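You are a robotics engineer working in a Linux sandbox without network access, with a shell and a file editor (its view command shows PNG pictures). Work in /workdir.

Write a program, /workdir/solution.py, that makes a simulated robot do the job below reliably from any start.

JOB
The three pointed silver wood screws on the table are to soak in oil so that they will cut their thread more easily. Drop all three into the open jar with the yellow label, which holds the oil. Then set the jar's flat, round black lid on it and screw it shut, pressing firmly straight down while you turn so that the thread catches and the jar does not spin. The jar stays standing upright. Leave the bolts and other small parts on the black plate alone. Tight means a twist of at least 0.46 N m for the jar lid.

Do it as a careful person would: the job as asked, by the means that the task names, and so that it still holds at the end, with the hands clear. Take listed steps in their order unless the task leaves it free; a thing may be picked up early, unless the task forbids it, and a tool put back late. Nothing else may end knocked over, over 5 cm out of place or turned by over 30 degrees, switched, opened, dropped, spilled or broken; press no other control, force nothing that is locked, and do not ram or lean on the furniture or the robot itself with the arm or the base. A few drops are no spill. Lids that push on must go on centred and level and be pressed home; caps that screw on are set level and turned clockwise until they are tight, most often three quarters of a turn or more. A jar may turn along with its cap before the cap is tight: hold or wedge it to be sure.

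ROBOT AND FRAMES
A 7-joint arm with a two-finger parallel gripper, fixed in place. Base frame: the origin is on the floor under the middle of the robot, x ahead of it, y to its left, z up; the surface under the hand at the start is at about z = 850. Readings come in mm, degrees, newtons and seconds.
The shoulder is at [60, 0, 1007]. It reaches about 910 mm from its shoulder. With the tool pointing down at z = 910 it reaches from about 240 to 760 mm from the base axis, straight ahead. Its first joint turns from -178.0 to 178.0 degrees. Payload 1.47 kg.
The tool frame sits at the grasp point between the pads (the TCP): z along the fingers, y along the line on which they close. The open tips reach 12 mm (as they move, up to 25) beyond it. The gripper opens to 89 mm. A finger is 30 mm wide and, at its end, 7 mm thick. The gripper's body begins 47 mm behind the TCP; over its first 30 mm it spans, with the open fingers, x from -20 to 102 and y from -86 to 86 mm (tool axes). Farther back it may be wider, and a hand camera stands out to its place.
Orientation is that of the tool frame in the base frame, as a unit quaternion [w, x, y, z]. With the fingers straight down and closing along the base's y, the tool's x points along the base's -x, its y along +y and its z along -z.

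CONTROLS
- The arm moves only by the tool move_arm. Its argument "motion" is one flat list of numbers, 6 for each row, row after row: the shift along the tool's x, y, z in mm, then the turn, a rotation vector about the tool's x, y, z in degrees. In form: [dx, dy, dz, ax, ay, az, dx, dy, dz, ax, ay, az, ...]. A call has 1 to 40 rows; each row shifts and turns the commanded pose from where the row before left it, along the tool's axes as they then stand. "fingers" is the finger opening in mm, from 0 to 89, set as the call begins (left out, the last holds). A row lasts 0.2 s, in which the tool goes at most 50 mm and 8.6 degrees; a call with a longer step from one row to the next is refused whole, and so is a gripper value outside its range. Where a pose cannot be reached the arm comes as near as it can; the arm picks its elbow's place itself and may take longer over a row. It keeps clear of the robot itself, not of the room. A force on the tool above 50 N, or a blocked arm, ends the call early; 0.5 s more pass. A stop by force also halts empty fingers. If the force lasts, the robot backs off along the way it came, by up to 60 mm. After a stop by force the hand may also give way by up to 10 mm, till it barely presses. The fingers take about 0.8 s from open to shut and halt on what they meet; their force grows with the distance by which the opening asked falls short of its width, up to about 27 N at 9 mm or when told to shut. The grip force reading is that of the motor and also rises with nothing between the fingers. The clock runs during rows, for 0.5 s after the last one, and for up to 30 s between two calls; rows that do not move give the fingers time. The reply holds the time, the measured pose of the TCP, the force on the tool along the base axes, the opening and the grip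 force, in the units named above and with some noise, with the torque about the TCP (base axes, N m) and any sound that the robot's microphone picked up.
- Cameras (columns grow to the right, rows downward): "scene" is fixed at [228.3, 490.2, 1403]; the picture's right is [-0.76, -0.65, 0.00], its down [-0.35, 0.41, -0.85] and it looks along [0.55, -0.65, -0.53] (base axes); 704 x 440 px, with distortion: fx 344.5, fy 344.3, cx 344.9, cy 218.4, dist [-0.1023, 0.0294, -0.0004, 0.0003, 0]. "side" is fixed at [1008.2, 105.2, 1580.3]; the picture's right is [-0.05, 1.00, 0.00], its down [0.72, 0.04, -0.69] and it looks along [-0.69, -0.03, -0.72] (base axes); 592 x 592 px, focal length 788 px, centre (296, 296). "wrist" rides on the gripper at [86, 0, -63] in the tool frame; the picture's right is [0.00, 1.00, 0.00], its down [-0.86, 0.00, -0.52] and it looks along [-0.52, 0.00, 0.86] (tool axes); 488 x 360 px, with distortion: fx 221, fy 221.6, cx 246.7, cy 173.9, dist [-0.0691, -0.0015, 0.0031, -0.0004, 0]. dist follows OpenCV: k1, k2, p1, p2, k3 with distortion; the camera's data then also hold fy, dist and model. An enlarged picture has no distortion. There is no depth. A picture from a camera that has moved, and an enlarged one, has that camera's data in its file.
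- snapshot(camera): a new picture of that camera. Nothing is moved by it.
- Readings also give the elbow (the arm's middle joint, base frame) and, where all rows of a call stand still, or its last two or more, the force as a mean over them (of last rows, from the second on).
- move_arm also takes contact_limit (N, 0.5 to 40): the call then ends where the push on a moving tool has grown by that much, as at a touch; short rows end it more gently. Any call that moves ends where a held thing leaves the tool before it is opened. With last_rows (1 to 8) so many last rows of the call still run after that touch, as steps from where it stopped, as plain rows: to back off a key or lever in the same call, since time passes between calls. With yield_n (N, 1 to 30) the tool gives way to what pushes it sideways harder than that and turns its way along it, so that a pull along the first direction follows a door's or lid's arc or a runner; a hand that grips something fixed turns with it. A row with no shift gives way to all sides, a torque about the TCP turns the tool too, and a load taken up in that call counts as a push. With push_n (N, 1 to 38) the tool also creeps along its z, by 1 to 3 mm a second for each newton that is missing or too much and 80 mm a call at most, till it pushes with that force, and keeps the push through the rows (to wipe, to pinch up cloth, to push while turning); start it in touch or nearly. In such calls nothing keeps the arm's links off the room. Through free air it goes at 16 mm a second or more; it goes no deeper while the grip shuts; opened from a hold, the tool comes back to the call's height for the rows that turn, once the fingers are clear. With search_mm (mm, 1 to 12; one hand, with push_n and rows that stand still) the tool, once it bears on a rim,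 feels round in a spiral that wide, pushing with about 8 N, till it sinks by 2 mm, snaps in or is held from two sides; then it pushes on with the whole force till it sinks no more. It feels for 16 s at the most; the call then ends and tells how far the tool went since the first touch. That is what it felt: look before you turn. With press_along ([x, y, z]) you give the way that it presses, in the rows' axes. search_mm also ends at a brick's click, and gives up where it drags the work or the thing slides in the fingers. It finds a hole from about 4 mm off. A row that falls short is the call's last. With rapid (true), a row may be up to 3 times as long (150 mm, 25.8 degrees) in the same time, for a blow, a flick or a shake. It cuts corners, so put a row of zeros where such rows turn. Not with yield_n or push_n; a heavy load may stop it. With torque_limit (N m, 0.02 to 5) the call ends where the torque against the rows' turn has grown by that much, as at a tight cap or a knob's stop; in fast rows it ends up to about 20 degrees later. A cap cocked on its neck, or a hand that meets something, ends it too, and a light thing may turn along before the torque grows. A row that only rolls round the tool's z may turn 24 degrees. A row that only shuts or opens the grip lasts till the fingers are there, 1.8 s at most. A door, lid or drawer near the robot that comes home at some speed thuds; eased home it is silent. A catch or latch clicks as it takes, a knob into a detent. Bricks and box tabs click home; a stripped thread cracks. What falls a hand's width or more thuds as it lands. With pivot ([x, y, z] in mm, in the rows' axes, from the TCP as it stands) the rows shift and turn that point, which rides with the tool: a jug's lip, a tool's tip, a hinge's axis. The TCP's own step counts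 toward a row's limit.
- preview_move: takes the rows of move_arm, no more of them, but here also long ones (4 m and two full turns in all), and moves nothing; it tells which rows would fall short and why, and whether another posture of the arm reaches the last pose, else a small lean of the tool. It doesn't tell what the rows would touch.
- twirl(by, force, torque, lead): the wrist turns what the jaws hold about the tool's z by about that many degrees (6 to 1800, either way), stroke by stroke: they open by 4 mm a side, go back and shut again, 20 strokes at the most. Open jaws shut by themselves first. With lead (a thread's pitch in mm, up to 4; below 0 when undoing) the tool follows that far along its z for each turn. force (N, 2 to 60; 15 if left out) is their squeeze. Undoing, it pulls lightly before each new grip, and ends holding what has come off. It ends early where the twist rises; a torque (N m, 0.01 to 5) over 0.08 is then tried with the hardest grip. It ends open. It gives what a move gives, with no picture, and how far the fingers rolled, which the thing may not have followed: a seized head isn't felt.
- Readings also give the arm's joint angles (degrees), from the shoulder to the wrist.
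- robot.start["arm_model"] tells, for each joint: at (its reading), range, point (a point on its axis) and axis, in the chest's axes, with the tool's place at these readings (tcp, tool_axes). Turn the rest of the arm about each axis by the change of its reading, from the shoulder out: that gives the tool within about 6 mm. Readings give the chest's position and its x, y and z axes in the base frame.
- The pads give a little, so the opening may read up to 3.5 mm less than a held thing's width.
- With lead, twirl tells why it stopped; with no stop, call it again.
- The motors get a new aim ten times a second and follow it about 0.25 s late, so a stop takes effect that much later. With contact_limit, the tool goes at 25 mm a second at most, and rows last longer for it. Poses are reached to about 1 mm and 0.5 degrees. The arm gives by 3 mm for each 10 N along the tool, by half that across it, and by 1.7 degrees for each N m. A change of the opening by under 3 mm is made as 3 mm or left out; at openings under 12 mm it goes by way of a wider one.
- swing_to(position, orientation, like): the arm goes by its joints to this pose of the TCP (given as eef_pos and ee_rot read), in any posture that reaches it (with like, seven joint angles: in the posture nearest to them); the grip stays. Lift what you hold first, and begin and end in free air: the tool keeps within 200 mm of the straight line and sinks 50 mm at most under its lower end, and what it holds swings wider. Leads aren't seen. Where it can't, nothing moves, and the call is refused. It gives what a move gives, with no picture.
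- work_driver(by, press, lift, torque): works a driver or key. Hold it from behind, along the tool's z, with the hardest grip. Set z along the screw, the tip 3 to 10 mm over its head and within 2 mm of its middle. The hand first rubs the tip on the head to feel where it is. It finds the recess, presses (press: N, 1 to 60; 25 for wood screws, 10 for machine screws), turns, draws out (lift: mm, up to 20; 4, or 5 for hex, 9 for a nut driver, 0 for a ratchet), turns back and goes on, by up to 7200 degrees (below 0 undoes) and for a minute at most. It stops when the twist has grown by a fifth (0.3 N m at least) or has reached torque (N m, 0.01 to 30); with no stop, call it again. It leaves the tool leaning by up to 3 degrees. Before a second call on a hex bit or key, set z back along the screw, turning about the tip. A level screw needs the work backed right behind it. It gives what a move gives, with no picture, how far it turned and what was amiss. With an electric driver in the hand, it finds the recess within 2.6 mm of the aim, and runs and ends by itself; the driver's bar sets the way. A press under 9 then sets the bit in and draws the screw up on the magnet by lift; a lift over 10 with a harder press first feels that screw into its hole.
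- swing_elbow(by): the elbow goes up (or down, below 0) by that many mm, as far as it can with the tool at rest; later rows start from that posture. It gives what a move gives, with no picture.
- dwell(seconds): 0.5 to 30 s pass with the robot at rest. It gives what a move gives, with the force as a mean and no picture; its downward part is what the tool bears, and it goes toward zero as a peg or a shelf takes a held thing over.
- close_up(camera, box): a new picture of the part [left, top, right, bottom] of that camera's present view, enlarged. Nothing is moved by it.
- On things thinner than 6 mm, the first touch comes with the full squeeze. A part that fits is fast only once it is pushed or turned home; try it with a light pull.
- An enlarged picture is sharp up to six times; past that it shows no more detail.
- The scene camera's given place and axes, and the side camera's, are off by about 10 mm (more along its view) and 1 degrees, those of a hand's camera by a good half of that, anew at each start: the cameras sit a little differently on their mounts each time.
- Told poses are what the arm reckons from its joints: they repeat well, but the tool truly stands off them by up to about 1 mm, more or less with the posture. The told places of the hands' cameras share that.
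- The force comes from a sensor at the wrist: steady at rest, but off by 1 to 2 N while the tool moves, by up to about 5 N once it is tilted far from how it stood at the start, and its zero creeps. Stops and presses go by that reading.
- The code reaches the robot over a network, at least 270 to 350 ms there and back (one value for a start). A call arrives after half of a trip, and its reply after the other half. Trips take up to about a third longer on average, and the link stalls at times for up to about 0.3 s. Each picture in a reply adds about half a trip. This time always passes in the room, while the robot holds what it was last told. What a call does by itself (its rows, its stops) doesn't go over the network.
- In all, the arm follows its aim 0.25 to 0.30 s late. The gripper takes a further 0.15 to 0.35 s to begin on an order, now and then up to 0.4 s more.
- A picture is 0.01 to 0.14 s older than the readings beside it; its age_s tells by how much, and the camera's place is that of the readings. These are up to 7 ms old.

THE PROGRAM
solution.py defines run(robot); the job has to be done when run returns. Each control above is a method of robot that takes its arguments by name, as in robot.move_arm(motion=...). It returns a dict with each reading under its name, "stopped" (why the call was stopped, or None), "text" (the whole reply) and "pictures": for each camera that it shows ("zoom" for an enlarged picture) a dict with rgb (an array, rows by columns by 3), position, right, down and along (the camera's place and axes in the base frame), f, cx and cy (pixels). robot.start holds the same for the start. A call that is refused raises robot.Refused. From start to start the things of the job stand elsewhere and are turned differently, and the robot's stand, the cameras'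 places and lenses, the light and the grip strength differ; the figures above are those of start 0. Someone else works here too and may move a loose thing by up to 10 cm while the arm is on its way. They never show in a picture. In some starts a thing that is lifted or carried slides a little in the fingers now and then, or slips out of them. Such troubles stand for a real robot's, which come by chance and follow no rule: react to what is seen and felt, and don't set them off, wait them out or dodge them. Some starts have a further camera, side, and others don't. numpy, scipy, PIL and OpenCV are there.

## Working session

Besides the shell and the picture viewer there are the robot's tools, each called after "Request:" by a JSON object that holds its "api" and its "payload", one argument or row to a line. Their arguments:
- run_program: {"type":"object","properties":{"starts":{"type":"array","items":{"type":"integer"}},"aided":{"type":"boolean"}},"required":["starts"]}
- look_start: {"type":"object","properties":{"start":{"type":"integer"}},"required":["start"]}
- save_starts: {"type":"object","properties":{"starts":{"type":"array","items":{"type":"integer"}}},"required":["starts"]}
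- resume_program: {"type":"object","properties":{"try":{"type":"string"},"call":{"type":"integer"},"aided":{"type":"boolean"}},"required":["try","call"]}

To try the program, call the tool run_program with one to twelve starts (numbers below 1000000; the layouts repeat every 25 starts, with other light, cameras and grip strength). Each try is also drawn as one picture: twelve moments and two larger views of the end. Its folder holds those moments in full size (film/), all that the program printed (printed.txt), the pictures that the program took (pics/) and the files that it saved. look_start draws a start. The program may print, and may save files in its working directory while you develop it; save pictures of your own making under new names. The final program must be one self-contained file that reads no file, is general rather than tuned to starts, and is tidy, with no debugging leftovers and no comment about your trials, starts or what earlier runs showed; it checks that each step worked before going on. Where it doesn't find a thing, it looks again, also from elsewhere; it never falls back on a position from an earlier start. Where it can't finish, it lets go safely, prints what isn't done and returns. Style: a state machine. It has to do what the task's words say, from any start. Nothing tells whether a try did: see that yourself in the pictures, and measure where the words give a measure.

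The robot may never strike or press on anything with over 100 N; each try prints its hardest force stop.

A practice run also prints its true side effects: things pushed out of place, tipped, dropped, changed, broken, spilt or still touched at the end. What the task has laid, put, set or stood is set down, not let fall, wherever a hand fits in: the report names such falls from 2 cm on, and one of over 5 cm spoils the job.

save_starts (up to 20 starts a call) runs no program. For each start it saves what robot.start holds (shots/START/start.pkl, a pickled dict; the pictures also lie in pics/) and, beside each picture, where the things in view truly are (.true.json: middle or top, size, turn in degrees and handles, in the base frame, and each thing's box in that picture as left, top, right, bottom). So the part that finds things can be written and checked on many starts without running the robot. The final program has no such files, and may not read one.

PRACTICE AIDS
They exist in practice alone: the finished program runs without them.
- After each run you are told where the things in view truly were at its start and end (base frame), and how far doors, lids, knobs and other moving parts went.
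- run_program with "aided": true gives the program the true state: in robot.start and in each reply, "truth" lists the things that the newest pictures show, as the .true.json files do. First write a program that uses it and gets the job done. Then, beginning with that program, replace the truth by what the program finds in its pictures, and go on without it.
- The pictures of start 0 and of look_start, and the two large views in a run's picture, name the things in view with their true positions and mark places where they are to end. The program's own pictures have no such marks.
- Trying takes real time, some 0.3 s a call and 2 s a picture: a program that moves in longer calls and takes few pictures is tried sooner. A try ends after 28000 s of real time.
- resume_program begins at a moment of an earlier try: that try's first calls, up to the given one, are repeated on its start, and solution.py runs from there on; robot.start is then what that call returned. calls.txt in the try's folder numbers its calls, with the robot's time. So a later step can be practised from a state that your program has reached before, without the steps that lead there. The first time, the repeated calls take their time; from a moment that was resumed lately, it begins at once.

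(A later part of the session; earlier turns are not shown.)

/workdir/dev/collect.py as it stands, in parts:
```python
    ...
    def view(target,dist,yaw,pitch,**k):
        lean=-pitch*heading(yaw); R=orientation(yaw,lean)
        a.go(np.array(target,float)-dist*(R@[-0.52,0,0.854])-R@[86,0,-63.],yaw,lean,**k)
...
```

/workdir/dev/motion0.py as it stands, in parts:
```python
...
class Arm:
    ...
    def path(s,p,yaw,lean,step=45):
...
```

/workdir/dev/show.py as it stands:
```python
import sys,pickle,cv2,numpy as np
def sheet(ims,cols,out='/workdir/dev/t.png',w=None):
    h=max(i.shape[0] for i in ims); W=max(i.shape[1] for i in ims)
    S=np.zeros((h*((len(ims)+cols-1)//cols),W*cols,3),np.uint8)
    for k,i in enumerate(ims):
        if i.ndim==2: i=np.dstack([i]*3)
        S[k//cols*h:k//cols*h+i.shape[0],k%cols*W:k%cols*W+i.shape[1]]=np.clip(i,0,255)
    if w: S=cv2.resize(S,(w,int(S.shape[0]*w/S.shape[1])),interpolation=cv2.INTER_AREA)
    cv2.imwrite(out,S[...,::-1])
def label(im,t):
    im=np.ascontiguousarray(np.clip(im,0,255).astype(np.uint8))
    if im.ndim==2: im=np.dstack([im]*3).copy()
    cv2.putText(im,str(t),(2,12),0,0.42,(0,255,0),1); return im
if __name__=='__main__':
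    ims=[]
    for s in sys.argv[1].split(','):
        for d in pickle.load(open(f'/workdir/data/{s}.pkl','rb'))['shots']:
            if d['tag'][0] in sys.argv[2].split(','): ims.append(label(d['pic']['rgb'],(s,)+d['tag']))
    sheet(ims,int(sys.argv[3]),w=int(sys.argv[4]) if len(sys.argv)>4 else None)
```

```bash
cd /workdir; cat > dev/t1.py <<'EOF'
exec(open('/workdir/dev/motion0.py').read())
import sys; sys.path.insert(0,'/workdir/dev')
from show import *
class View:
    def __init__(s,pic):
        s.rgb=pic['rgb'].astype(np.float32); s.C=np.array(pic['position'],float)
        s.A=np.column_stack([pic['right'],pic['down'],pic['along']]); s.f=pic['f']; s.c=np.array([pic['cx'],pic['cy']])
    def pixel(s,P):
        q=(np.asarray(P,float)-s.C)@s.A; return s.c+s.f*q[...,:2]/np.maximum(q[...,2:],1e-3)
    def ortho(s,c,half,z,res):
        g=np.arange(-round(half/res),round(half/res)+1)*res
        X,Y=np.meshgrid(c[0]+g,c[1]+g); uv=s.pixel(np.dstack([X,Y,np.full_like(X,z)])).astype(np.float32)
        return cv2.remap(s.rgb,uv[...,0],uv[...,1],cv2.INTER_LINEAR,borderMode=cv2.BORDER_REPLICATE)
if __name__=='__main__':
  ims=[]
  for s in (0,9,12):
    D=pickle.load(open(f'/workdir/data/{s}.pkl','rb'))
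    j=[t for t in D['things'] if t['name']=='ink jar'][0]['centre']
    for d in D['shots']:
        if d['tag'][0]=='jar':
            o=View(d['pic']).ortho(j,55,940,0.45)
            ims.append(label(o*1.5,(s,)+d['tag']))
            b=cv2.GaussianBlur(o,(0,0),1)+5
            ch=np.log(b[...,0]/b[...,2]); ch-=np.median(ch)
            ims.append(label(ch*300+40,''))
  sheet(ims,8)
EOF
python3 dev/t1.py
```

```text
(no output)
```

View /workdir/dev/t.png

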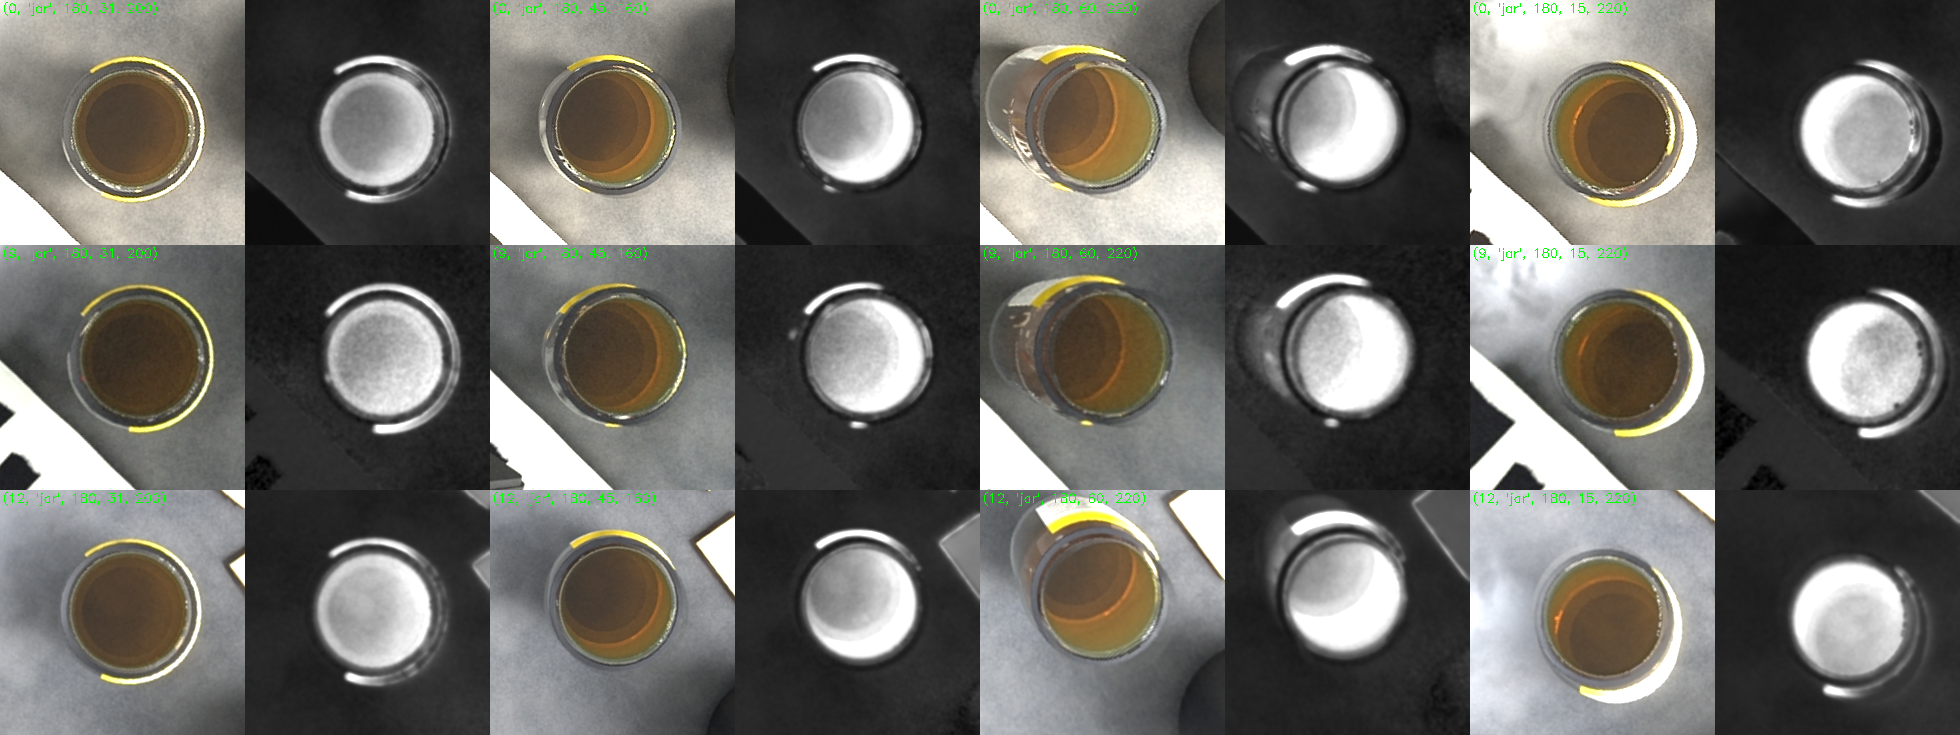

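```bash
cd /workdir; cat > dev/t2.py <<'EOF'
exec(open('/workdir/dev/t1.py').read().split("if __name__")[0])
ims=[]
for s in (0,12):
    D=pickle.load(open(f'/workdir/data/{s}.pkl','rb'))
    j=[t for t in D['things'] if t['name']=='ink jar'][0]['centre']
    for d in D['shots']:
        if d['tag'][0]=='jar':
            o=View(d['pic']).ortho(j,48,940,0.2)*1.5
            o=label(o,(s,)+d['tag'])
            for k in range(-4,5): cv2.line(o,(240+50*k,470),(240+50*k,480),(255,0,0),1)
            ims.append(o)
sheet(ims,4)
EOF
python3 dev/t2.py
```

```text
(no output)
```

View /workdir/dev/t.png

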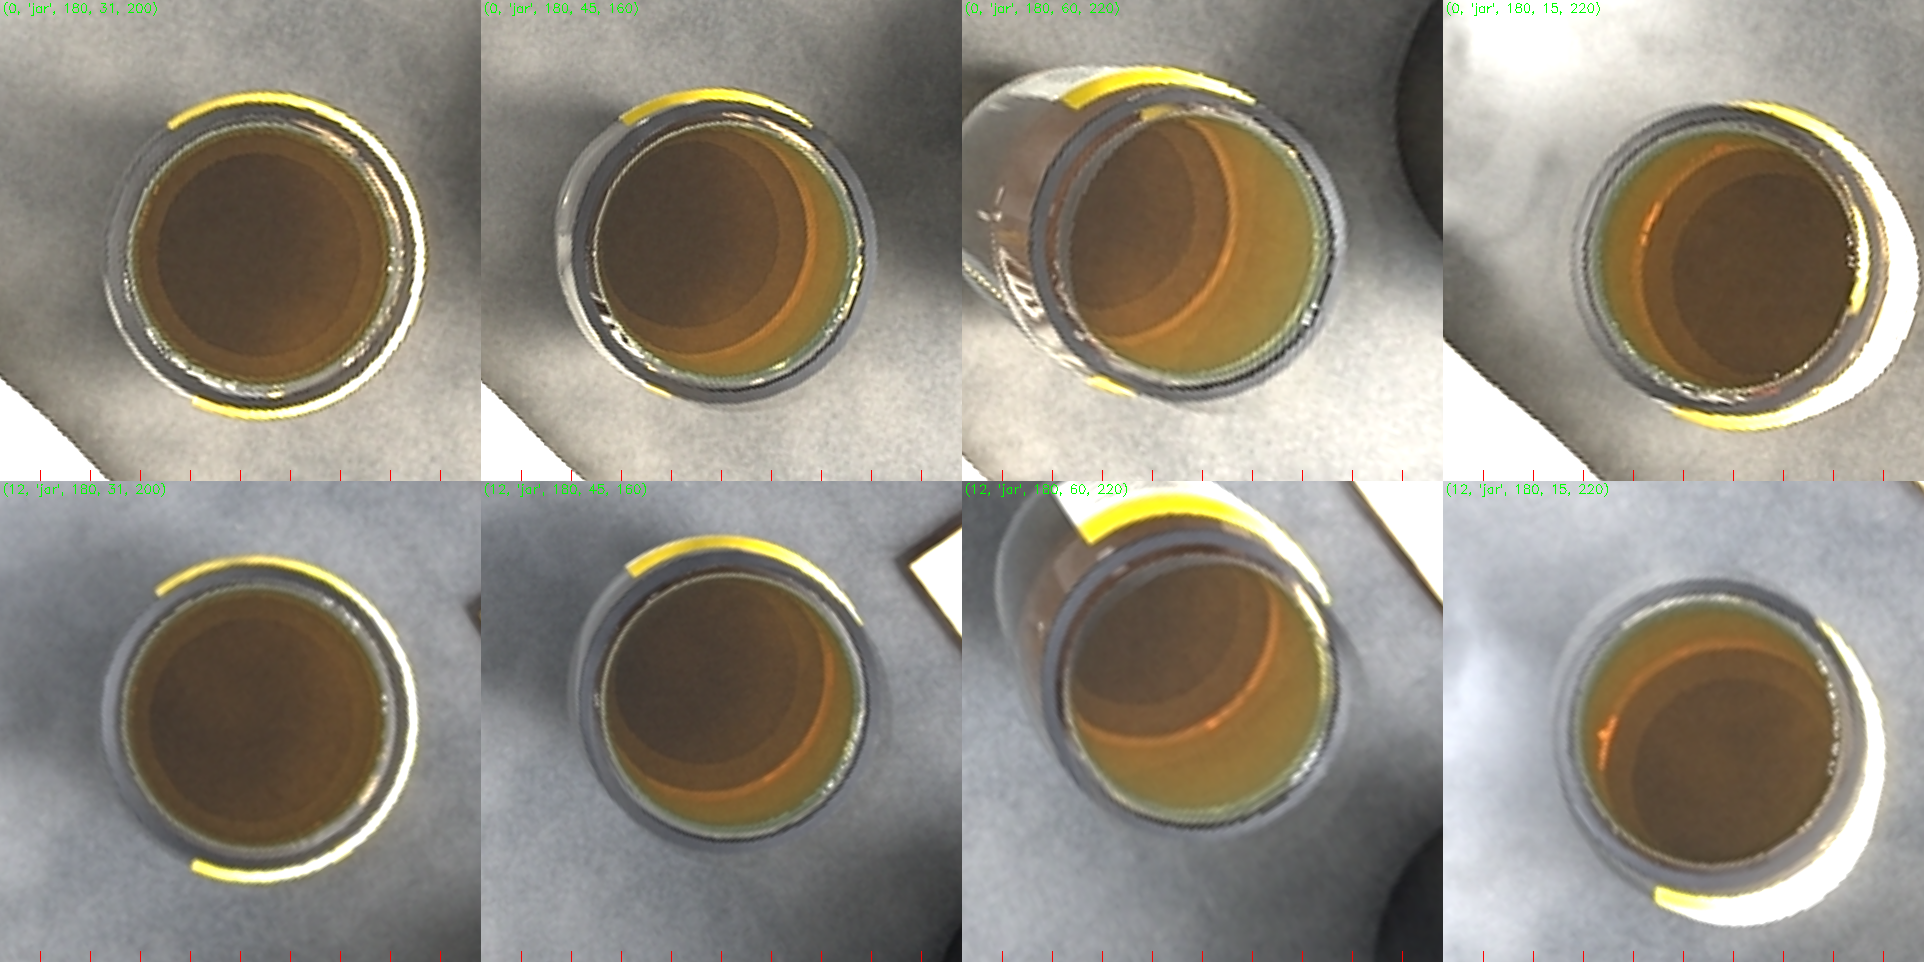

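```bash
cd /workdir
cat > dev/vis.py <<'EOF'
import cv2
import numpy as np
from scipy import ndimage
from scipy.spatial.transform import Rotation
TABLE=850.
def rot(v): return Rotation.from_rotvec(np.asarray(v,float),degrees=True).as_matrix()
def heading(a): return np.array([np.cos(np.radians(a)),np.sin(np.radians(a))])
class View:
    def __init__(self, picture, error=np.zeros(6)):
        self.picture = picture
        axes = np.column_stack([picture["right"], picture["down"], picture["along"]])
        self.place = np.asarray(picture["position"], float) + axes @ error[:3]
        self.axes = axes @ rot(error[3:])
        self.middle = np.array([picture["cx"], picture["cy"]])
    def pixel(self, points):
        q = (np.asarray(points, float) - self.place) @ self.axes
        return self.middle + self.picture["f"] * q[..., :2] / np.maximum(q[..., 2:], 1e-3)
    def ground(self, pixels, z):
        q = (np.asarray(pixels, float) - self.middle) / self.picture["f"]
        rays = q @ self.axes[:, :2].T + self.axes[:, 2]
        return self.place[:2] + rays[..., :2] * (z - self.place[2]) / rays[..., 2:]
class Plan:
    def __init__(self, view, centre, size, z, cell, angle=0.0):
        self.cell = cell
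        self.axes = np.column_stack([heading(angle), heading(angle + 90)])
        count = np.round(np.broadcast_to(size, 2) / 2 / cell).astype(int)
        self.origin = np.asarray(centre[:2], float) - self.axes @ count * cell
        columns, rows = np.meshgrid(*(np.arange(2 * n + 1) for n in count))
        xy = self.xy(columns, rows)
        uv = view.pixel(np.dstack([xy, np.full(rows.shape, z)])).astype(np.float32)
        rgb = view.picture["rgb"].astype(np.float32)
        self.rgb = cv2.remap(rgb, uv[..., 0], uv[..., 1], cv2.INTER_CUBIC, borderMode=cv2.BORDER_REPLICATE).clip(0, 255)
        self.seen = ((uv > 1) & (uv < np.array(rgb.shape[1::-1]) - 2)).all(axis=2)
        self.light = np.log(self.rgb.mean(axis=2) + 12)
        warmth = np.log((self.rgb[..., 0] + 5) / (self.rgb[..., 2] + 5))
        self.warmth = warmth - np.median(np.log((rgb[..., 0] + 5) / (rgb[..., 2] + 5)))
    def xy(self, column, row):
        return self.origin + np.stack([column, row], axis=-1) @ self.axes.T * self.cell
    def blur(self, image, mm):
        return cv2.GaussianBlur(image, (0, 0), mm / self.cell)
def correlate(image, kernel):
    return cv2.filter2D(image.astype(np.float32), -1, kernel.astype(np.float32), borderType=cv2.BORDER_CONSTANT)
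def peaks(score, apart, least, most):
    rows, columns = np.nonzero((score == ndimage.maximum_filter(score, int(apart))) & (score > least))
    order = np.argsort(-score[rows, columns])[:most]
    return list(zip(columns[order], rows[order]))
def best_circle(plan, image, radii, signed, allowed):
    smooth = plan.blur(image, 1.2 * plan.cell)
    gy, gx = np.gradient(smooth)
    slope = gx + 1j * gy
    floor = (3 if signed else 1.2) * np.median(np.abs(slope[plan.seen])) + 1e-6
    power = 1 if signed else 2
    field = plan.seen * (-slope / np.hypot(np.abs(slope), floor)) ** power
    best = (-1.0, None, None)
    for radius in radii:
        n = int(radius / plan.cell) + 4
        offset = np.arange(-n, n + 1)[None, :] + 1j * np.arange(-n, n + 1)[:, None]
        ring = np.exp(-0.5 * ((np.abs(offset) - radius / plan.cell) / 0.9) ** 2)
        kernel = ring / ring.sum() * np.exp(1j * power * np.angle(offset))
        score = (correlate(field.real, kernel.real) + correlate(field.imag, kernel.imag)) * allowed
        row, column = np.unravel_index(score.argmax(), score.shape)
        if score[row, column] > best[0]:
            top = np.maximum(score - 0.8 * score[row, column], 0)
            top[np.hypot(*(np.indices(score.shape) - np.array([row, column])[:, None, None])) > 4] = 0
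            r, c = ndimage.center_of_mass(top) if top.any() else (row,column)
            best = (float(score[row, column]), plan.xy(c, r), radius)
    return best
def find_mouth(view, near, size, cell):
    plan = Plan(view, near, size, TABLE + 78, cell)
    amber = (plan.blur(plan.warmth, 1.5) > 0.25) & (plan.light < np.median(plan.light[plan.seen]) + 0.45) & plan.seen
    return best_circle(plan, plan.warmth.clip(-0.1, 0.6), np.arange(25, 31.1, cell), True, plan.blur(amber.astype(np.float32), 10) > 0.6)
def find_lid(view, near, size, cell, z=TABLE + 15):
    plan = Plan(view, near, size, z, cell)
    dark = (np.abs(plan.blur(plan.warmth, 1.5)) < 0.2) & (plan.light < np.median(plan.light[plan.seen]) + 0.4) & plan.seen
    return best_circle(plan, plan.light, np.arange(31.5, 36.1, cell), False, plan.blur(dark.astype(np.float32), 12) > 0.85)
EOF
cat > dev/t3.py <<'EOF'
import sys,pickle,time; sys.path.insert(0,'/workdir/dev')
from vis import *
for s in (0,9,12):
    D=pickle.load(open(f'/workdir/data/{s}.pkl','rb'))
    j=np.array([t for t in D['things'] if t['name']=='ink jar'][0]['centre'])[:2]
    l=np.array([t for t in D['things'] if t['name']=='jar lid'][0]['centre'])[:2]
    f=lambda r,t:'%.2f %s r%.1f'%(r[0],np.round(r[1]-t,1),r[2])
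    for d in D['shots']:
        v=View(d['pic']); k=d['tag'][0]; t0=time.time()
        if k=='jar': print(s,d['tag'],f(find_mouth(v,j,120,.5),j))
        if k=='lid': print(s,d['tag'],f(find_lid(v,l,130,.5),l))
        if k=='quad':
            c=v.ground([244,180],865); a=find_mouth(v,c,700,1.5); b=find_lid(v,c,700,1.25)
            inside=lambda p,z:bool(((v.pixel([*p,z])>20)&(v.pixel([*p,z])<[468,340])).all())
            print(s,d['tag'],'jar',inside(j,930),f(a,j),'| lid',inside(l,865),f(b,l),'%.1fs'%(time.time()-t0))
EOF
python3 dev/t3.py
```

```text
0 ('quad', 0) jar True 0.90 [ 5.1 -0.7] r25.0 | lid False 0.52 [490.8 245.5] r34.0 0.4s
0 ('quad', 0) jar False 0.52 [ 181.6 -592.2] r25.0 | lid False 0.34 [ 271.8 -491.3] r31.5 0.3s
0 ('quad', 0) jar False 0.55 [-307.1  190.6] r25.0 | lid True 0.78 [ 9.4 -1.4] r32.8 0.3s
0 ('quad', 0) jar False -0.00 [-607.5 -794.5] r25.0 | lid False 0.39 [ -94.1 -442. ] r35.2 0.3s
0 ('quad', -35) jar False 0.94 [127.4 -72.1] r31.0 | lid False 0.41 [381.5  -0.5] r35.2 0.4s
0 ('quad', -35) jar False 0.27 [ 152.7 -610.9] r25.0 | lid False 0.37 [ 266.6 -503.8] r31.5 0.3s
0 ('quad', -35) jar True 0.92 [  1.2 -17.2] r28.0 | lid True 0.51 [ -0.3 -23.9] r34.0 0.4s
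0 ('quad', -35) jar False -0.00 [-795.9 -908.8] r25.0 | lid False 0.59 [ -75.8 -307.2] r32.8 0.3s
0 ('quad', 35) jar False 0.56 [-304.2  386.2] r29.5 | lid False 0.61 [ 13.8 631.7] r32.8 0.3s
0 ('quad', 35) jar True 0.96 [3.6 4.9] r28.0 | lid False 0.40 [564.8  38.7] r32.8 0.4s
0 ('quad', 35) jar False 0.55 [-403.3  300.5] r25.0 | lid False 0.41 [-315.9  193.3] r35.2 0.4s
0 ('quad', 35) jar False 0.00 [-516.7 -582.2] r25.0 | lid True 0.88 [5.3 5.2] r32.8 0.3s
0 ('quad', 70) jar False 0.65 [-723.9  452.2] r25.0 | lid False 0.46 [ -1.9 646.9] r32.8 0.3s
0 ('quad', 70) jar False 0.54 [-389.6  272.9] r25.0 | lid False 0.64 [  1.1 646.9] r35.2 0.3s
0 ('quad', 70) jar False 0.63 [-806.1  299.4] r31.0 | lid False 0.41 [-497.9  129. ] r35.2 0.3s
0 ('quad', 70) jar True 0.91 [-3.1  9.8] r28.0 | lid True 0.43 [80.8 37.1] r31.5 0.3s
0 ('lid', 180, 31, 200) 0.67 [1.9 3.6] r34.0
0 ('lid', 90, 0, 190) 0.83 [ 3.9 -4.5] r32.0
0 ('lid', 270, 0, 190) 0.79 [-3.2  5.1] r32.0
0 ('lid', 180, 0, 300) 0.87 [7.1 3.8] r31.5
0 ('lid', 120, 31, 300) 0.67 [ 5.3 -2.4] r32.5
0 ('lid', 240, 31, 180) 0.61 [1.1 6.2] r34.0
0 ('jar', 180, 31, 200) 0.98 [4.2 3.1] r27.0
0 ('jar', 180, 45, 160) 0.94 [2.2 3.1] r27.0
0 ('jar', 180, 60, 220) 0.95 [0.9 2.4] r28.5
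0 ('jar', 180, 15, 220) 0.92 [6.5 3.4] r27.0
9 ('quad', 0) jar True 0.97 [ 5.8 -8.2] r26.5 | lid False 0.58 [390.   32.9] r32.8 0.3s
9 ('quad', 0) jar False 0.48 [ 199.8 -589.6] r25.0 | lid False 0.36 [ 473.7 -313.4] r31.5 0.3s
9 ('quad', 0) jar False 0.54 [-363.4  264. ] r25.0 | lid True 0.72 [ 6.6 -9.7] r31.5 0.3s
9 ('quad', 0) jar False -0.00 [-618.7 -756.4] r25.0 | lid False 0.47 [-154.6 -164.4] r35.2 0.3s
9 ('quad', -35) jar False 0.86 [147.3 -66. ] r31.0 | lid False 0.41 [384.8  -2.4] r32.8 0.3s
9 ('quad', -35) jar False 0.32 [ 108.  -553.1] r25.0 | lid False 0.35 [ 365.6 -611. ] r35.2 0.3s
9 ('quad', -35) jar True 0.92 [ -0.7 -11.1] r26.5 | lid True 0.48 [-114.3 -271.5] r32.8 0.3s
9 ('quad', -35) jar False -0.00 [-811.9 -878.4] r25.0 | lid False 0.49 [-111.8 -272.5] r31.5 0.3s
9 ('quad', 35) jar False 0.52 [-285.4  392.1] r29.5 | lid False 0.52 [ 16.3 631.5] r32.8 0.3s
9 ('quad', 35) jar True 0.95 [10.9 -2.6] r26.5 | lid False 0.38 [567.   36.2] r34.0 0.3s
9 ('quad', 35) jar False 0.63 [-642.4  306.7] r31.0 | lid False 0.44 [-315.4  490.3] r31.5 0.3s
9 ('quad', 35) jar False -0.00 [-528.5 -547.8] r25.0 | lid True 0.76 [ 7.9 -0.7] r32.8 0.3s
9 ('quad', 70) jar False 0.54 [-429.3  345.7] r25.0 | lid False 0.41 [-472.1  613.7] r31.5 0.3s
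9 ('quad', 70) jar False 0.53 [-367.5  280.6] r25.0 | lid False 0.56 [  6.8 647.3] r35.2 0.3s
9 ('quad', 70) jar False 0.58 [-812.   324.8] r31.0 | lid False 0.44 [-428.4  132.6] r31.5 0.3s
9 ('quad', 70) jar False 0.81 [-60.4  54.4] r28.0 | lid True 0.41 [-58.2 253.2] r32.8 0.3s
9 ('lid', 180, 31, 200) 0.59 [ 8.  -5.2] r33.5
9 ('lid', 90, 0, 190) 0.73 [-5.7 -9.7] r32.5
9 ('lid', 270, 0, 190) 0.74 [ 4.4 10.8] r32.5
9 ('lid', 180, 0, 300) 0.89 [ 9.5 -5.1] r33.5
9 ('lid', 120, 31, 300) 0.65 [-1.2 -9.9] r32.5
9 ('lid', 240, 31, 180) 0.57 [10.7  4.8] r35.5
9 ('jar', 180, 31, 200) 0.97 [ 8.4 -4.7] r27.5
9 ('jar', 180, 45, 160) 0.94 [ 5.8 -4.8] r29.0
9 ('jar', 180, 60, 220) 0.95 [ 5.8 -5.4] r29.0
9 ('jar', 180, 15, 220) 0.96 [10.2 -4.1] r28.5
12 ('quad', 0) jar False 0.68 [ 116.9 -445.8] r25.0 | lid False 0.37 [ 415.1 -285.7] r32.8 0.3s
12 ('quad', 0) jar False -0.00 [  -43.2 -1153.2] r25.0 | lid False 0.42 [  607.2 -1136.4] r34.0 0.3s
12 ('quad', 0) jar False 0.64 [ 117.4 -446.9] r25.0 | lid False 0.58 [ 190.7 -621.3] r32.8 0.3s
12 ('quad', 0) jar False -0.00 [ -417.9 -1148.4] r25.0 | lid False 0.57 [ 195.  -621.8] r31.5 0.3s
12 ('quad', -35) jar False 0.00 [-5.0000e-01 -1.0573e+03] r25.0 | lid False 0.46 [ 430.2 -768.2] r31.5 0.3s
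12 ('quad', -35) jar False -0.00 [ -303.9 -1489.6] r25.0 | lid False 0.46 [  356.  -1464.8] r34.0 0.3s
12 ('quad', -35) jar False -0.00 [-319.4 -846.3] r25.0 | lid False 0.56 [ 135.5 -796.3] r32.8 0.3s
12 ('quad', -35) jar False 0.00 [ -609.8 -1270.6] r25.0 | lid False 0.56 [ 136.2 -796.6] r32.8 0.3s
12 ('quad', 35) jar True 0.94 [ 1.1 -1.1] r26.5 | lid False 0.53 [ 0.6 -1.7] r34.0 0.3s
12 ('quad', 35) jar False 0.00 [ -14.7 -727.2] r25.0 | lid False 0.38 [ 413.8 -275.7] r31.5 0.3s
12 ('quad', 35) jar False 0.35 [-512.2  -64.4] r26.5 | lid True 0.81 [ 1.4 -1.3] r34.0 0.3s
12 ('quad', 35) jar False 0.00 [-323.6 -937.4] r25.0 | lid False 0.59 [ 135.  -445.9] r31.5 0.3s
12 ('quad', 70) jar False 0.57 [-373.3  314.3] r25.0 | lid True 0.79 [ 1.9 -1.1] r32.8 0.3s
12 ('quad', 70) jar True 0.96 [-0.9 -0.9] r26.5 | lid False 0.52 [562.3  37.6] r32.8 0.3s
12 ('quad', 70) jar False 0.33 [-655.7   75.6] r25.0 | lid False 0.49 [   7.6 -319.3] r31.5 0.3s
12 ('quad', 70) jar False 0.53 [  60.2 -366.9] r25.0 | lid False 0.47 [   3.7 -318.5] r32.8 0.3s
12 ('lid', 180, 31, 200) 0.71 [4.  0.6] r32.0
12 ('lid', 90, 0, 190) 0.89 [ 2.5 -3.2] r32.5
12 ('lid', 270, 0, 190) 0.84 [0.1 2.7] r32.5
12 ('lid', 180, 0, 300) 0.84 [3.2 2.2] r32.5
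12 ('lid', 120, 31, 300) 0.70 [ 2.6 -1.4] r32.5
12 ('lid', 240, 31, 180) 0.71 [2.  2.9] r32.0
12 ('jar', 180, 31, 200) 0.99 [ 2.9 -0.7] r27.5
12 ('jar', 180, 45, 160) 0.98 [ 2.4 -2.7] r28.0
12 ('jar', 180, 60, 220) 0.97 [ 1.2 -3.5] r28.5
12 ('jar', 180, 15, 220) 0.98 [3.7 0.5] r27.0
```

```bash
cd /workdir; cat >> dev/vis.py <<'EOF'
PITCH=2.6
def thread_map(plan):
    fine = plan.blur(plan.light, 0.25) - plan.blur(plan.light, 1.3)
    n = int(11 / plan.cell)
    x, y = np.meshgrid(*[np.arange(-n, n + 1) * plan.cell] * 2)
    best = np.zeros(fine.shape, np.float32); way = np.zeros(fine.shape); amp=best.copy()
    for angle in np.arange(0, 180, 11.25):
        c, s = heading(angle)
        along, across = x * c + y * s, y * c - x * s
        window = np.exp(-0.5 * ((along / 4.5) ** 2 + (across / 1.3) ** 2)); window /= window.sum()
        phase = 2 * np.pi * along / PITCH
        wave = np.hypot(correlate(fine, window * np.cos(phase)), correlate(fine, window * np.sin(phase)))
        purity = 2 * wave ** 2 / (correlate(fine ** 2, window) + 0.02 ** 2)
        way[purity > best] = angle; amp=np.where(purity>best,wave,amp)
        best = np.maximum(best, purity)
    return best * plan.seen, way, amp
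EOF
cat > dev/t4.py <<'EOF'
import sys,pickle,time; sys.path.insert(0,'/workdir/dev')
from vis import *; from show import *
ims=[]
for s in (0,9,12):
    D=pickle.load(open(f'/workdir/data/{s}.pkl','rb'))
    S=[t for t in D['things'] if t['name']=='wood screw']
    for d in D['shots']:
        v=View(d['pic']); k=d['tag'][0]; t0=time.time()
        if k=='screw' or d['tag'] in(('jar',180,45,160),('lid',90,0,190)):
            c=v.ground([244,180],853); p=Plan(v,c,300,853,.5); b,w,a=thread_map(p)
            out=[]
            for col,row in peaks(b,40,0.2,5):
                xy=p.xy(col,row); e=min(np.linalg.norm(xy-t['centre'][:2]) for t in S)
                out.append('%s%.2f/%.3f'%('*' if e<30 else '',b[row,col],a[row,col]))
            print(s,d['tag'],out,'%.1f'%(time.time()-t0))
            if k=='screw':
                t=S[d['tag'][1]]; q=Plan(v,t['centre'],(90,36),853,.2,t['yaw']); ims.append(label(q.rgb,(s,)+d['tag']))
                r=q.light[80:100].mean(0); r=r-cv2.GaussianBlur(r[None],(0,0),8)[0]; F=np.abs(np.fft.rfft(r,4096)); print('    pitch %.2f'%(4096*.2/(F[150:].argmax()+150)))
sheet(ims,4)
EOF
python3 dev/t4.py
```

```text
0 ('screw', 0, 'top') ['*0.55/0.161', '*0.26/0.090', '0.24/0.044', '0.22/0.039'] 0.8
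    pitch 2.58
0 ('screw', 0, 'hover') ['0.24/0.023', '0.24/0.036', '*0.23/0.061', '0.23/0.017'] 0.8
    pitch 2.59
0 ('screw', 1, 'top') ['*0.60/0.176', '0.23/0.034', '0.22/0.049'] 0.7
    pitch 2.62
0 ('screw', 1, 'hover') ['*0.62/0.134', '0.32/0.054', '0.26/0.052', '0.24/0.025', '0.22/0.029'] 0.7
    pitch 2.59
0 ('screw', 2, 'top') ['*0.58/0.190', '0.30/0.062', '0.26/0.052', '0.25/0.042', '0.25/0.043'] 0.7
    pitch 2.52
0 ('screw', 2, 'hover') ['*0.43/0.072', '0.29/0.073', '0.26/0.047', '0.26/0.061', '0.26/0.055'] 0.7
    pitch 2.56
0 ('lid', 90, 0, 190) ['0.25/0.045', '0.23/0.023', '0.21/0.011', '0.20/0.057', '0.20/0.038'] 0.7
0 ('jar', 180, 45, 160) ['0.46/0.127', '0.46/0.139', '0.43/0.125', '0.40/0.098', '0.35/0.123'] 0.7
9 ('screw', 0, 'top') ['*0.52/0.108', '0.28/0.038', '0.20/0.021', '0.20/0.023'] 0.7
    pitch 4.88
9 ('screw', 0, 'hover') ['*0.58/0.088', '0.26/0.041', '0.24/0.053', '0.21/0.018'] 0.8
    pitch 2.52
9 ('screw', 1, 'top') ['*0.56/0.120', '0.24/0.023', '0.22/0.023', '0.21/0.045', '0.20/0.023'] 0.7
    pitch 4.58
9 ('screw', 2, 'top') ['*0.42/0.110', '0.27/0.051', '0.21/0.038', '0.21/0.033', '0.21/0.034'] 0.7
    pitch 2.71
9 ('lid', 90, 0, 190) ['*0.57/0.093', '0.22/0.037'] 0.7
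9 ('jar', 180, 45, 160) ['0.28/0.051', '0.26/0.046', '0.25/0.039', '0.24/0.046', '0.23/0.034'] 0.7
12 ('screw', 0, 'top') ['0.36/0.054'] 0.8
    pitch 2.58
12 ('screw', 0, 'hover') ['0.30/0.043', '0.24/0.045', '0.22/0.039'] 0.7
    pitch 2.58
12 ('screw', 1, 'top') ['*0.59/0.147', '0.25/0.042', '0.22/0.028'] 0.7
    pitch 2.58
12 ('screw', 1, 'hover') ['*0.49/0.095', '0.25/0.050', '0.20/0.049'] 0.7
    pitch 2.60
12 ('screw', 2, 'top') ['0.26/0.041', '0.24/0.035', '0.24/0.072', '0.23/0.032', '0.20/0.015'] 0.6
    pitch 5.00
12 ('screw', 2, 'hover') ['0.33/0.063', '0.27/0.044', '0.26/0.074', '0.22/0.029', '0.22/0.052'] 0.6
    pitch 2.68
12 ('lid', 90, 0, 190) ['0.22/0.020'] 0.6
12 ('jar', 180, 45, 160) ['0.29/0.050', '0.28/0.032', '0.27/0.062', '0.24/0.019', '0.24/0.043'] 0.6
```

View /workdir/dev/t.png

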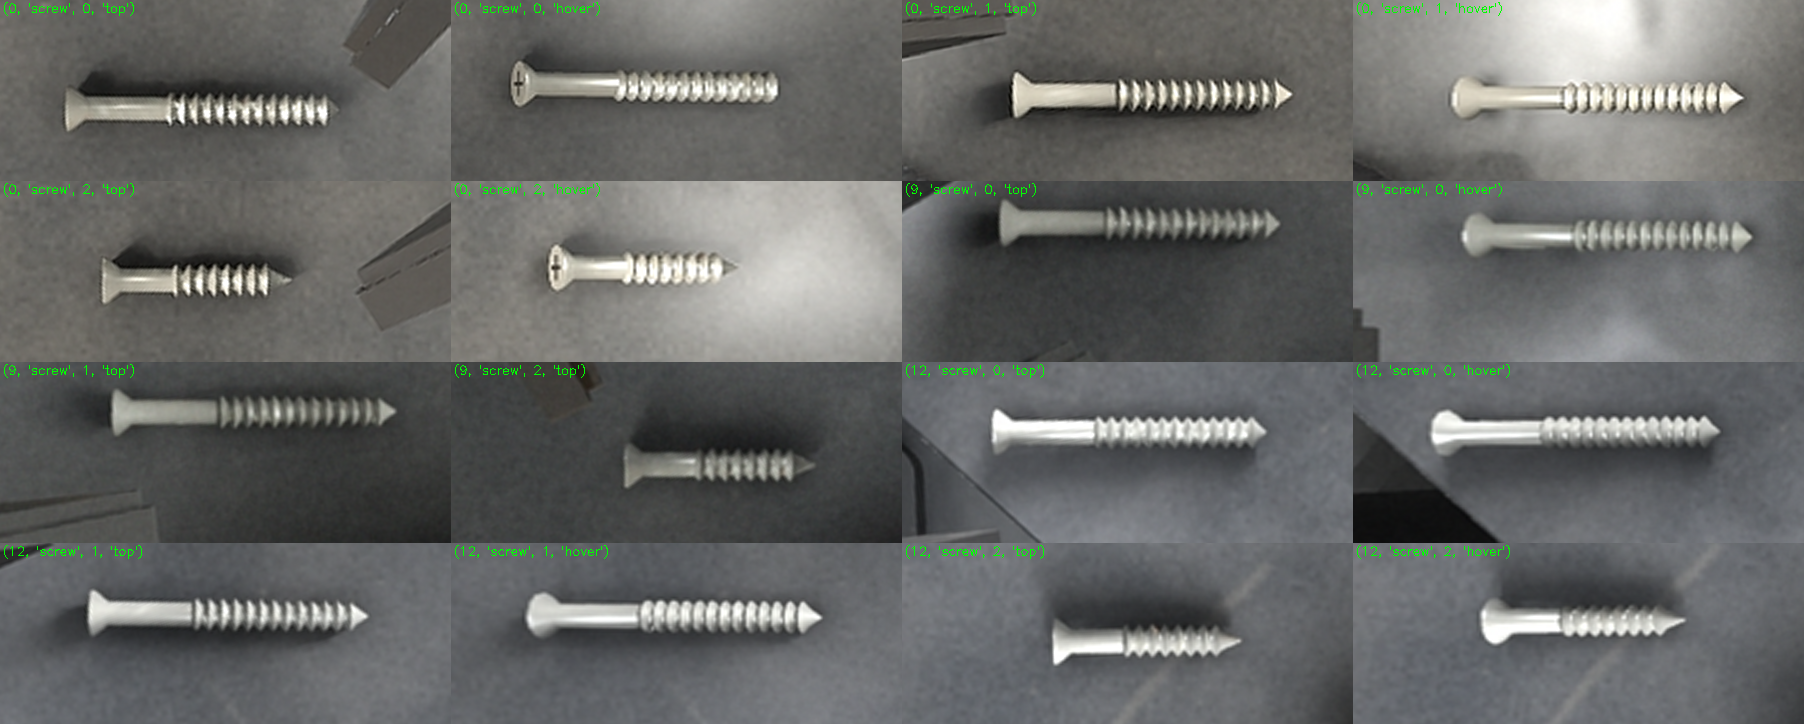

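```bash
cd /workdir; python3 - <<'EOF'
s=open('dev/vis.py').read(); s=s[:s.index('PITCH=2.6')]
s+='''
SCREW_Z=853.
def ridge(middle, left, right):
    """How far a band stands out from both its flanks, brighter or darker."""
    return np.maximum(np.minimum(middle - left, middle - right), np.minimum(left - middle, right - middle))

def trace_bar(view, xy, angle, cell):
    for reach in (14, 20, 20):
        strip = Plan(view, xy, (150, 22), SCREW_Z, cell, angle)
        light = ndimage.gaussian_filter(strip.light, (1.0 / cell, 1.2 / cell))
        gap = round(5.5 / cell)
        stand = ridge(light[gap:-gap], light[:-2 * gap], light[2 * gap:]).clip(0) * strip.seen[gap:-gap]
        t = (np.arange(stand.shape[0]) - stand.shape[0] // 2) * cell
        s = (np.arange(stand.shape[1]) - stand.shape[1] // 2) * cell
        profile = stand[np.abs(t) <= 1.5].max(axis=0)
        level = np.median(profile[np.abs(s) < 10])
        runs, _ = ndimage.label(ndimage.binary_closing(profile > 0.3 * level, np.ones(int(3 / cell) | 1)))
        run = runs == runs[len(s) // 2]
        if level < 0.05 or not runs[len(s) // 2] or run.sum() * cell < 15: return None
        weight = stand[:, run] ** 2
        slope, offset = np.polyfit(s[run], t @ weight / (weight.sum(axis=0) + 1e-9), 1, w=np.minimum(profile[run], level))
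        middle = (s[run][0] + s[run][-1]) / 2
        xy = xy + strip.axes @ [middle, offset + slope * middle]
        angle += np.degrees(np.arctan(slope))
    warm = np.median(strip.warmth[np.abs(np.arange(len(strip.light))-len(strip.light)//2)*cell<=1.5][:, run])
    pol=np.sign(np.median((light[gap:-gap]-light[:-2*gap])[len(t)//2][run]))
    return dict(xy=xy, angle=angle % 180, length=run.sum() * cell, level=level*pol, warm=warm)

def find_bars(view, near, size, cell):
    plan = Plan(view, near, size, SCREW_Z, 1.0)
    x, y = np.meshgrid(*[np.arange(-18, 19)] * 2)
    best, way = np.zeros(plan.light.shape), np.zeros(plan.light.shape)
    for angle in np.arange(0, 180, 10):
        c, s = heading(angle)
        bands = [np.exp(-(((x * c + y * s) / 13) ** 4) - 0.5 * ((y * c - x * s - t) / 1.2) ** 2) for t in (0, -6, 6)]
        score = ridge(*(correlate(plan.light, band / band.sum()) for band in bands))
        way[score > best] = angle
        best = np.maximum(best, score)
    bars = []
    for column, row in peaks(best * plan.seen, 15, 0.08, 120):
        if any(np.linalg.norm(plan.xy(column,row) - b['xy']) < 12 for b in bars): continue
        bar = trace_bar(view, plan.xy(column, row), way[row, column], cell)
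        if bar and 27 < bar['length'] < 66 and abs(bar['warm'])<0.2 and all(np.linalg.norm(bar['xy'] - b['xy']) > 6 for b in bars): bars.append(bar)
    return bars

def thread(view, bar):
    cell = 0.25
    strip = Plan(view, bar['xy'], (bar['length'] - 4, 6), SCREW_Z, cell, bar['angle'])
    fine = strip.light - ndimage.gaussian_filter1d(strip.light, 2.0 / cell, axis=1)
    power = (np.abs(np.fft.rfft(fine, 1024)) ** 2).mean(axis=0)
    pitch = 1024 * cell / np.maximum(np.arange(len(power)), 1)
    coarse = (pitch > 2.2) & (pitch < 3.1)
    k=np.argmax(power*coarse)
    return power[k] / np.mean(power[(pitch > 1.5) & (pitch < 5)&~coarse]), 2*np.sqrt(power[k])/fine.shape[1], pitch[k]
'''
open('dev/vis.py','w').write(s)
EOF
cat > dev/t4.py <<'EOF'
import sys,pickle,time; sys.path.insert(0,'/workdir/dev')
from vis import *; from show import *
ims=[]
for s in (0,9,12):
    D=pickle.load(open(f'/workdir/data/{s}.pkl','rb'))
    S=[t for t in D['things'] if t['name']=='wood screw']
    for d in D['shots']:
        v=View(d['pic']); k=d['tag'][0]; t0=time.time()
        if k in('screw','quad'):
            c=v.ground([244,180],853); bars=find_bars(v,c,300 if k=='screw' else 700,.3 if k=='screw' else .6)
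            out=[];im=label(d['pic']['rgb'].copy(),(s,)+d['tag'])
            for b in bars:
                e,t=min(((np.linalg.norm(b['xy']-t['centre'][:2]),t) for t in S),key=lambda x:x[0])
                out.append('%sL%.0f c%.2f'%('*%.0f° '%((b['angle']-t['yaw']+90)%180-90) if e<20 else '',b['length'],b['level'])+(' T%.1f/%.3f'%thread(v,b)[:2] if k=='screw' else ''))
                q=v.pixel([[*(b['xy']+u*b['length']/2*heading(b['angle'])),853] for u in(-1,1)]).astype(int); cv2.line(im,tuple(map(int,q[0])),tuple(map(int,q[1])),(0,255,0) if e<20 else (255,0,0),1)
            n=sum(bool(((v.pixel(t['centre'])>15)&(v.pixel(t['centre'])<[473,345])).all()) for t in S)
            if k=='screw': print(s,d['tag'],n,out)
            else: print(s,d['tag'],n,[o for o in out if o[0]=='*'],'false',sum(o[0]!='*' for o in out),'%.1fs'%(time.time()-t0))
            if k=='quad' and d['tag'][1] in(0,35) and s!=12: ims.append(im)
sheet(ims,4)
EOF
python3 dev/t4.py
```

```text
0 ('quad', 0) 2 ['*-1° L53 c0.72', '*-3° L43 c0.61'] false 31 2.4s
0 ('quad', 0) 1 ['*-1° L54 c0.54'] false 11 1.9s
0 ('quad', 0) 1 ['*-1° L61 c0.82'] false 18 2.1s
0 ('quad', 0) 0 [] false 11 1.7s
0 ('quad', -35) 1 ['*-1° L57 c0.67'] false 17 2.3s
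0 ('quad', -35) 0 [] false 0 1.3s
0 ('quad', -35) 3 ['*-2° L61 c0.68', '*0° L41 c0.69', '*-29° L32 c0.06'] false 30 2.5s
0 ('quad', -35) 0 [] false 24 2.2s
0 ('quad', 35) 0 [] false 15 2.2s
0 ('quad', 35) 1 ['*-1° L52 c0.79', '*-3° L37 c0.64'] false 33 2.4s
0 ('quad', 35) 0 [] false 16 2.4s
0 ('quad', 35) 3 ['*-1° L53 c0.85', '*-6° L35 c0.67', '*0° L58 c0.58'] false 17 1.9s
0 ('quad', 70) 0 [] false 5 1.9s
0 ('quad', 70) 0 [] false 21 2.1s
0 ('quad', 70) 0 [] false 15 2.1s
0 ('quad', 70) 3 ['*-3° L35 c-0.82', '*-1° L53 c0.71', '*-3° L38 c0.59'] false 17 2.2s
0 ('screw', 0, 'top') 1 ['*2° L55 c-0.53 T86.2/0.227', 'L38 c-0.46 T2.2/0.013', 'L52 c-0.34 T2.4/0.008', 'L30 c-0.37 T1.0/0.018', 'L64 c-0.32 T1.4/0.013', 'L33 c-0.14 T2.3/0.017']
0 ('screw', 0, 'hover') 1 ['L53 c-0.43 T2.4/0.027', '*2° L52 c0.62 T46.5/0.128', 'L48 c-0.33 T1.9/0.018', 'L36 c-0.24 T10.9/0.053', 'L28 c0.13 T1.1/0.003']
0 ('screw', 1, 'top') 1 ['*1° L63 c0.51 T36.4/0.232', 'L53 c-0.42 T1.1/0.010', 'L54 c-0.28 T2.2/0.007', 'L32 c-0.27 T1.0/0.029', 'L28 c-0.16 T1.8/0.019']
0 ('screw', 1, 'hover') 1 ['L30 c-0.53 T1.7/0.047', 'L31 c-0.48 T1.6/0.022', 'L55 c0.14 T2.5/0.004', 'L52 c-0.18 T1.3/0.027', 'L62 c-0.16 T24.5/0.019', 'L28 c0.12 T1.0/0.006']
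0 ('screw', 2, 'top') 1 ['*-1° L38 c-0.61 T45.4/0.246', 'L54 c-0.50 T2.8/0.009', 'L46 c-0.26 T0.9/0.005', 'L44 c-0.19 T1.7/0.018', 'L32 c0.07 T2.0/0.005']
0 ('screw', 2, 'hover') 3 ['*-2° L62 c0.64 T17.4/0.061', '*2° L51 c0.76 T24.1/0.086', 'L30 c-0.41 T2.2/0.018', 'L60 c-0.36 T1.0/0.019', '*2° L36 c0.46 T12.9/0.138']
9 ('quad', 0) 1 ['*-0° L61 c0.61'] false 35 2.4s
9 ('quad', 0) 2 ['*-1° L55 c0.73', '*-1° L35 c0.73'] false 10 2.1s
9 ('quad', 0) 1 ['*1° L57 c-0.15'] false 26 2.2s
9 ('quad', 0) 1 ['*1° L58 c-0.16'] false 11 1.5s
9 ('quad', -35) 2 ['*0° L52 c0.88', '*-1° L36 c0.61'] false 17 1.9s
9 ('quad', -35) 0 [] false 1 1.2s
9 ('quad', -35) 1 ['*2° L31 c0.80', '*-1° L37 c0.77'] false 33 2.0s
9 ('quad', -35) 0 [] false 15 1.8s
9 ('quad', 35) 0 [] false 14 2.3s
9 ('quad', 35) 1 ['*1° L54 c0.60'] false 23 2.6s
9 ('quad', 35) 0 [] false 16 2.5s
9 ('quad', 35) 1 ['*1° L61 c0.52'] false 13 2.0s
9 ('quad', 70) 0 [] false 4 2.3s
9 ('quad', 70) 0 [] false 24 2.2s
9 ('quad', 70) 0 [] false 18 2.3s
9 ('quad', 70) 1 [] false 12 2.0s
9 ('screw', 0, 'top') 1 ['*0° L63 c0.58 T56.2/0.170', 'L34 c-0.56 T2.3/0.033', 'L40 c0.23 T1.8/0.006', 'L44 c-0.32 T1.4/0.019', 'L32 c0.10 T1.4/0.029', 'L38 c-0.27 T1.4/0.023', 'L47 c-0.16 T1.8/0.007']
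9 ('screw', 0, 'hover') 1 ['*0° L60 c0.30 T49.2/0.121', 'L40 c-0.41 T2.9/0.011', 'L49 c-0.21 T1.4/0.008', 'L58 c-0.09 T1.5/0.005', 'L28 c0.12 T3.2/0.006', 'L36 c0.07 T1.6/0.006', 'L55 c0.07 T2.0/0.003', 'L48 c-0.06 T1.3/0.015']
9 ('screw', 1, 'top') 1 ['L38 c1.14 T1.1/0.024', 'L43 c1.17 T1.0/0.020', 'L34 c0.97 T1.0/0.021', 'L61 c-0.49 T1.5/0.012', '*-1° L65 c0.60 T56.1/0.162', 'L66 c-0.39 T2.8/0.011', 'L35 c-0.33 T2.6/0.009', 'L37 c-0.32 T2.7/0.012', 'L43 c-0.19 T1.8/0.007', 'L40 c-0.18 T1.9/0.018', 'L31 c-0.10 T1.5/0.013']
9 ('screw', 2, 'top') 1 ['*-1° L37 c0.68 T31.1/0.163', 'L62 c-0.56 T2.8/0.014', 'L37 c-0.28 T1.8/0.012']
12 ('quad', 0) 1 ['*-1° L41 c0.56'] false 8 2.1s
12 ('quad', 0) 0 [] false 5 1.6s
12 ('quad', 0) 2 ['*0° L56 c0.76', '*-1° L42 c0.66'] false 25 2.2s
12 ('quad', 0) 0 [] false 14 1.7s
12 ('quad', -35) 0 [] false 2 1.6s
12 ('quad', -35) 0 [] false 4 1.6s
12 ('quad', -35) 2 ['*-2° L44 c0.52'] false 12 1.9s
12 ('quad', -35) 0 [] false 14 1.8s
12 ('quad', 35) 1 ['*-3° L37 c0.61', '*1° L49 c0.67'] false 28 2.1s
12 ('quad', 35) 2 ['*-3° L37 c0.58', '*1° L50 c0.57'] false 6 1.7s
12 ('quad', 35) 2 ['*1° L57 c0.71', '*-1° L55 c0.55'] false 16 1.6s
12 ('quad', 35) 1 ['*1° L57 c0.69'] false 14 1.6s
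12 ('quad', 70) 0 ['*-0° L40 c0.27'] false 9 1.5s
12 ('quad', 70) 1 ['*-2° L32 c0.45'] false 30 1.8s
12 ('quad', 70) 1 ['*0° L56 c0.26'] false 19 1.6s
12 ('quad', 70) 2 ['*-3° L33 c0.50'] false 20 1.7s
12 ('screw', 0, 'top') 1 ['L34 c-0.69 T1.1/0.020', '*1° L55 c0.64 T48.0/0.117', 'L40 c-0.41 T1.7/0.028', 'L32 c-0.42 T1.6/0.030']
12 ('screw', 0, 'hover') 1 ['*1° L58 c0.64 T80.7/0.115', 'L40 c-0.47 T1.1/0.016', 'L34 c0.11 T2.5/0.037', 'L40 c0.12 T1.1/0.019', 'L32 c-0.10 T3.8/0.048']
12 ('screw', 1, 'top') 1 ['*3° L59 c0.62 T41.2/0.151', 'L53 c-0.58 T1.6/0.006', 'L49 c-0.37 T2.8/0.006']
12 ('screw', 1, 'hover') 1 ['*1° L58 c0.77 T104.6/0.161', 'L63 c-0.11 T1.2/0.006', 'L49 c-0.36 T2.0/0.005', 'L63 c-0.27 T1.5/0.006']
12 ('screw', 2, 'top') 1 ['L28 c-0.62 T1.0/0.013', '*-7° L38 c0.62 T6.9/0.072', 'L53 c-0.51 T2.5/0.006', 'L39 c-0.45 T1.9/0.008', 'L54 c-0.33 T1.5/0.009', 'L47 c-0.43 T3.5/0.007', 'L54 c-0.23 T2.7/0.007', 'L51 c-0.17 T1.9/0.013', 'L65 c-0.11 T4.6/0.017']
12 ('screw', 2, 'hover') 1 ['*-3° L40 c0.64 T21.2/0.084', 'L31 c-0.46 T1.1/0.013', 'L43 c-0.12 T1.7/0.007']
```

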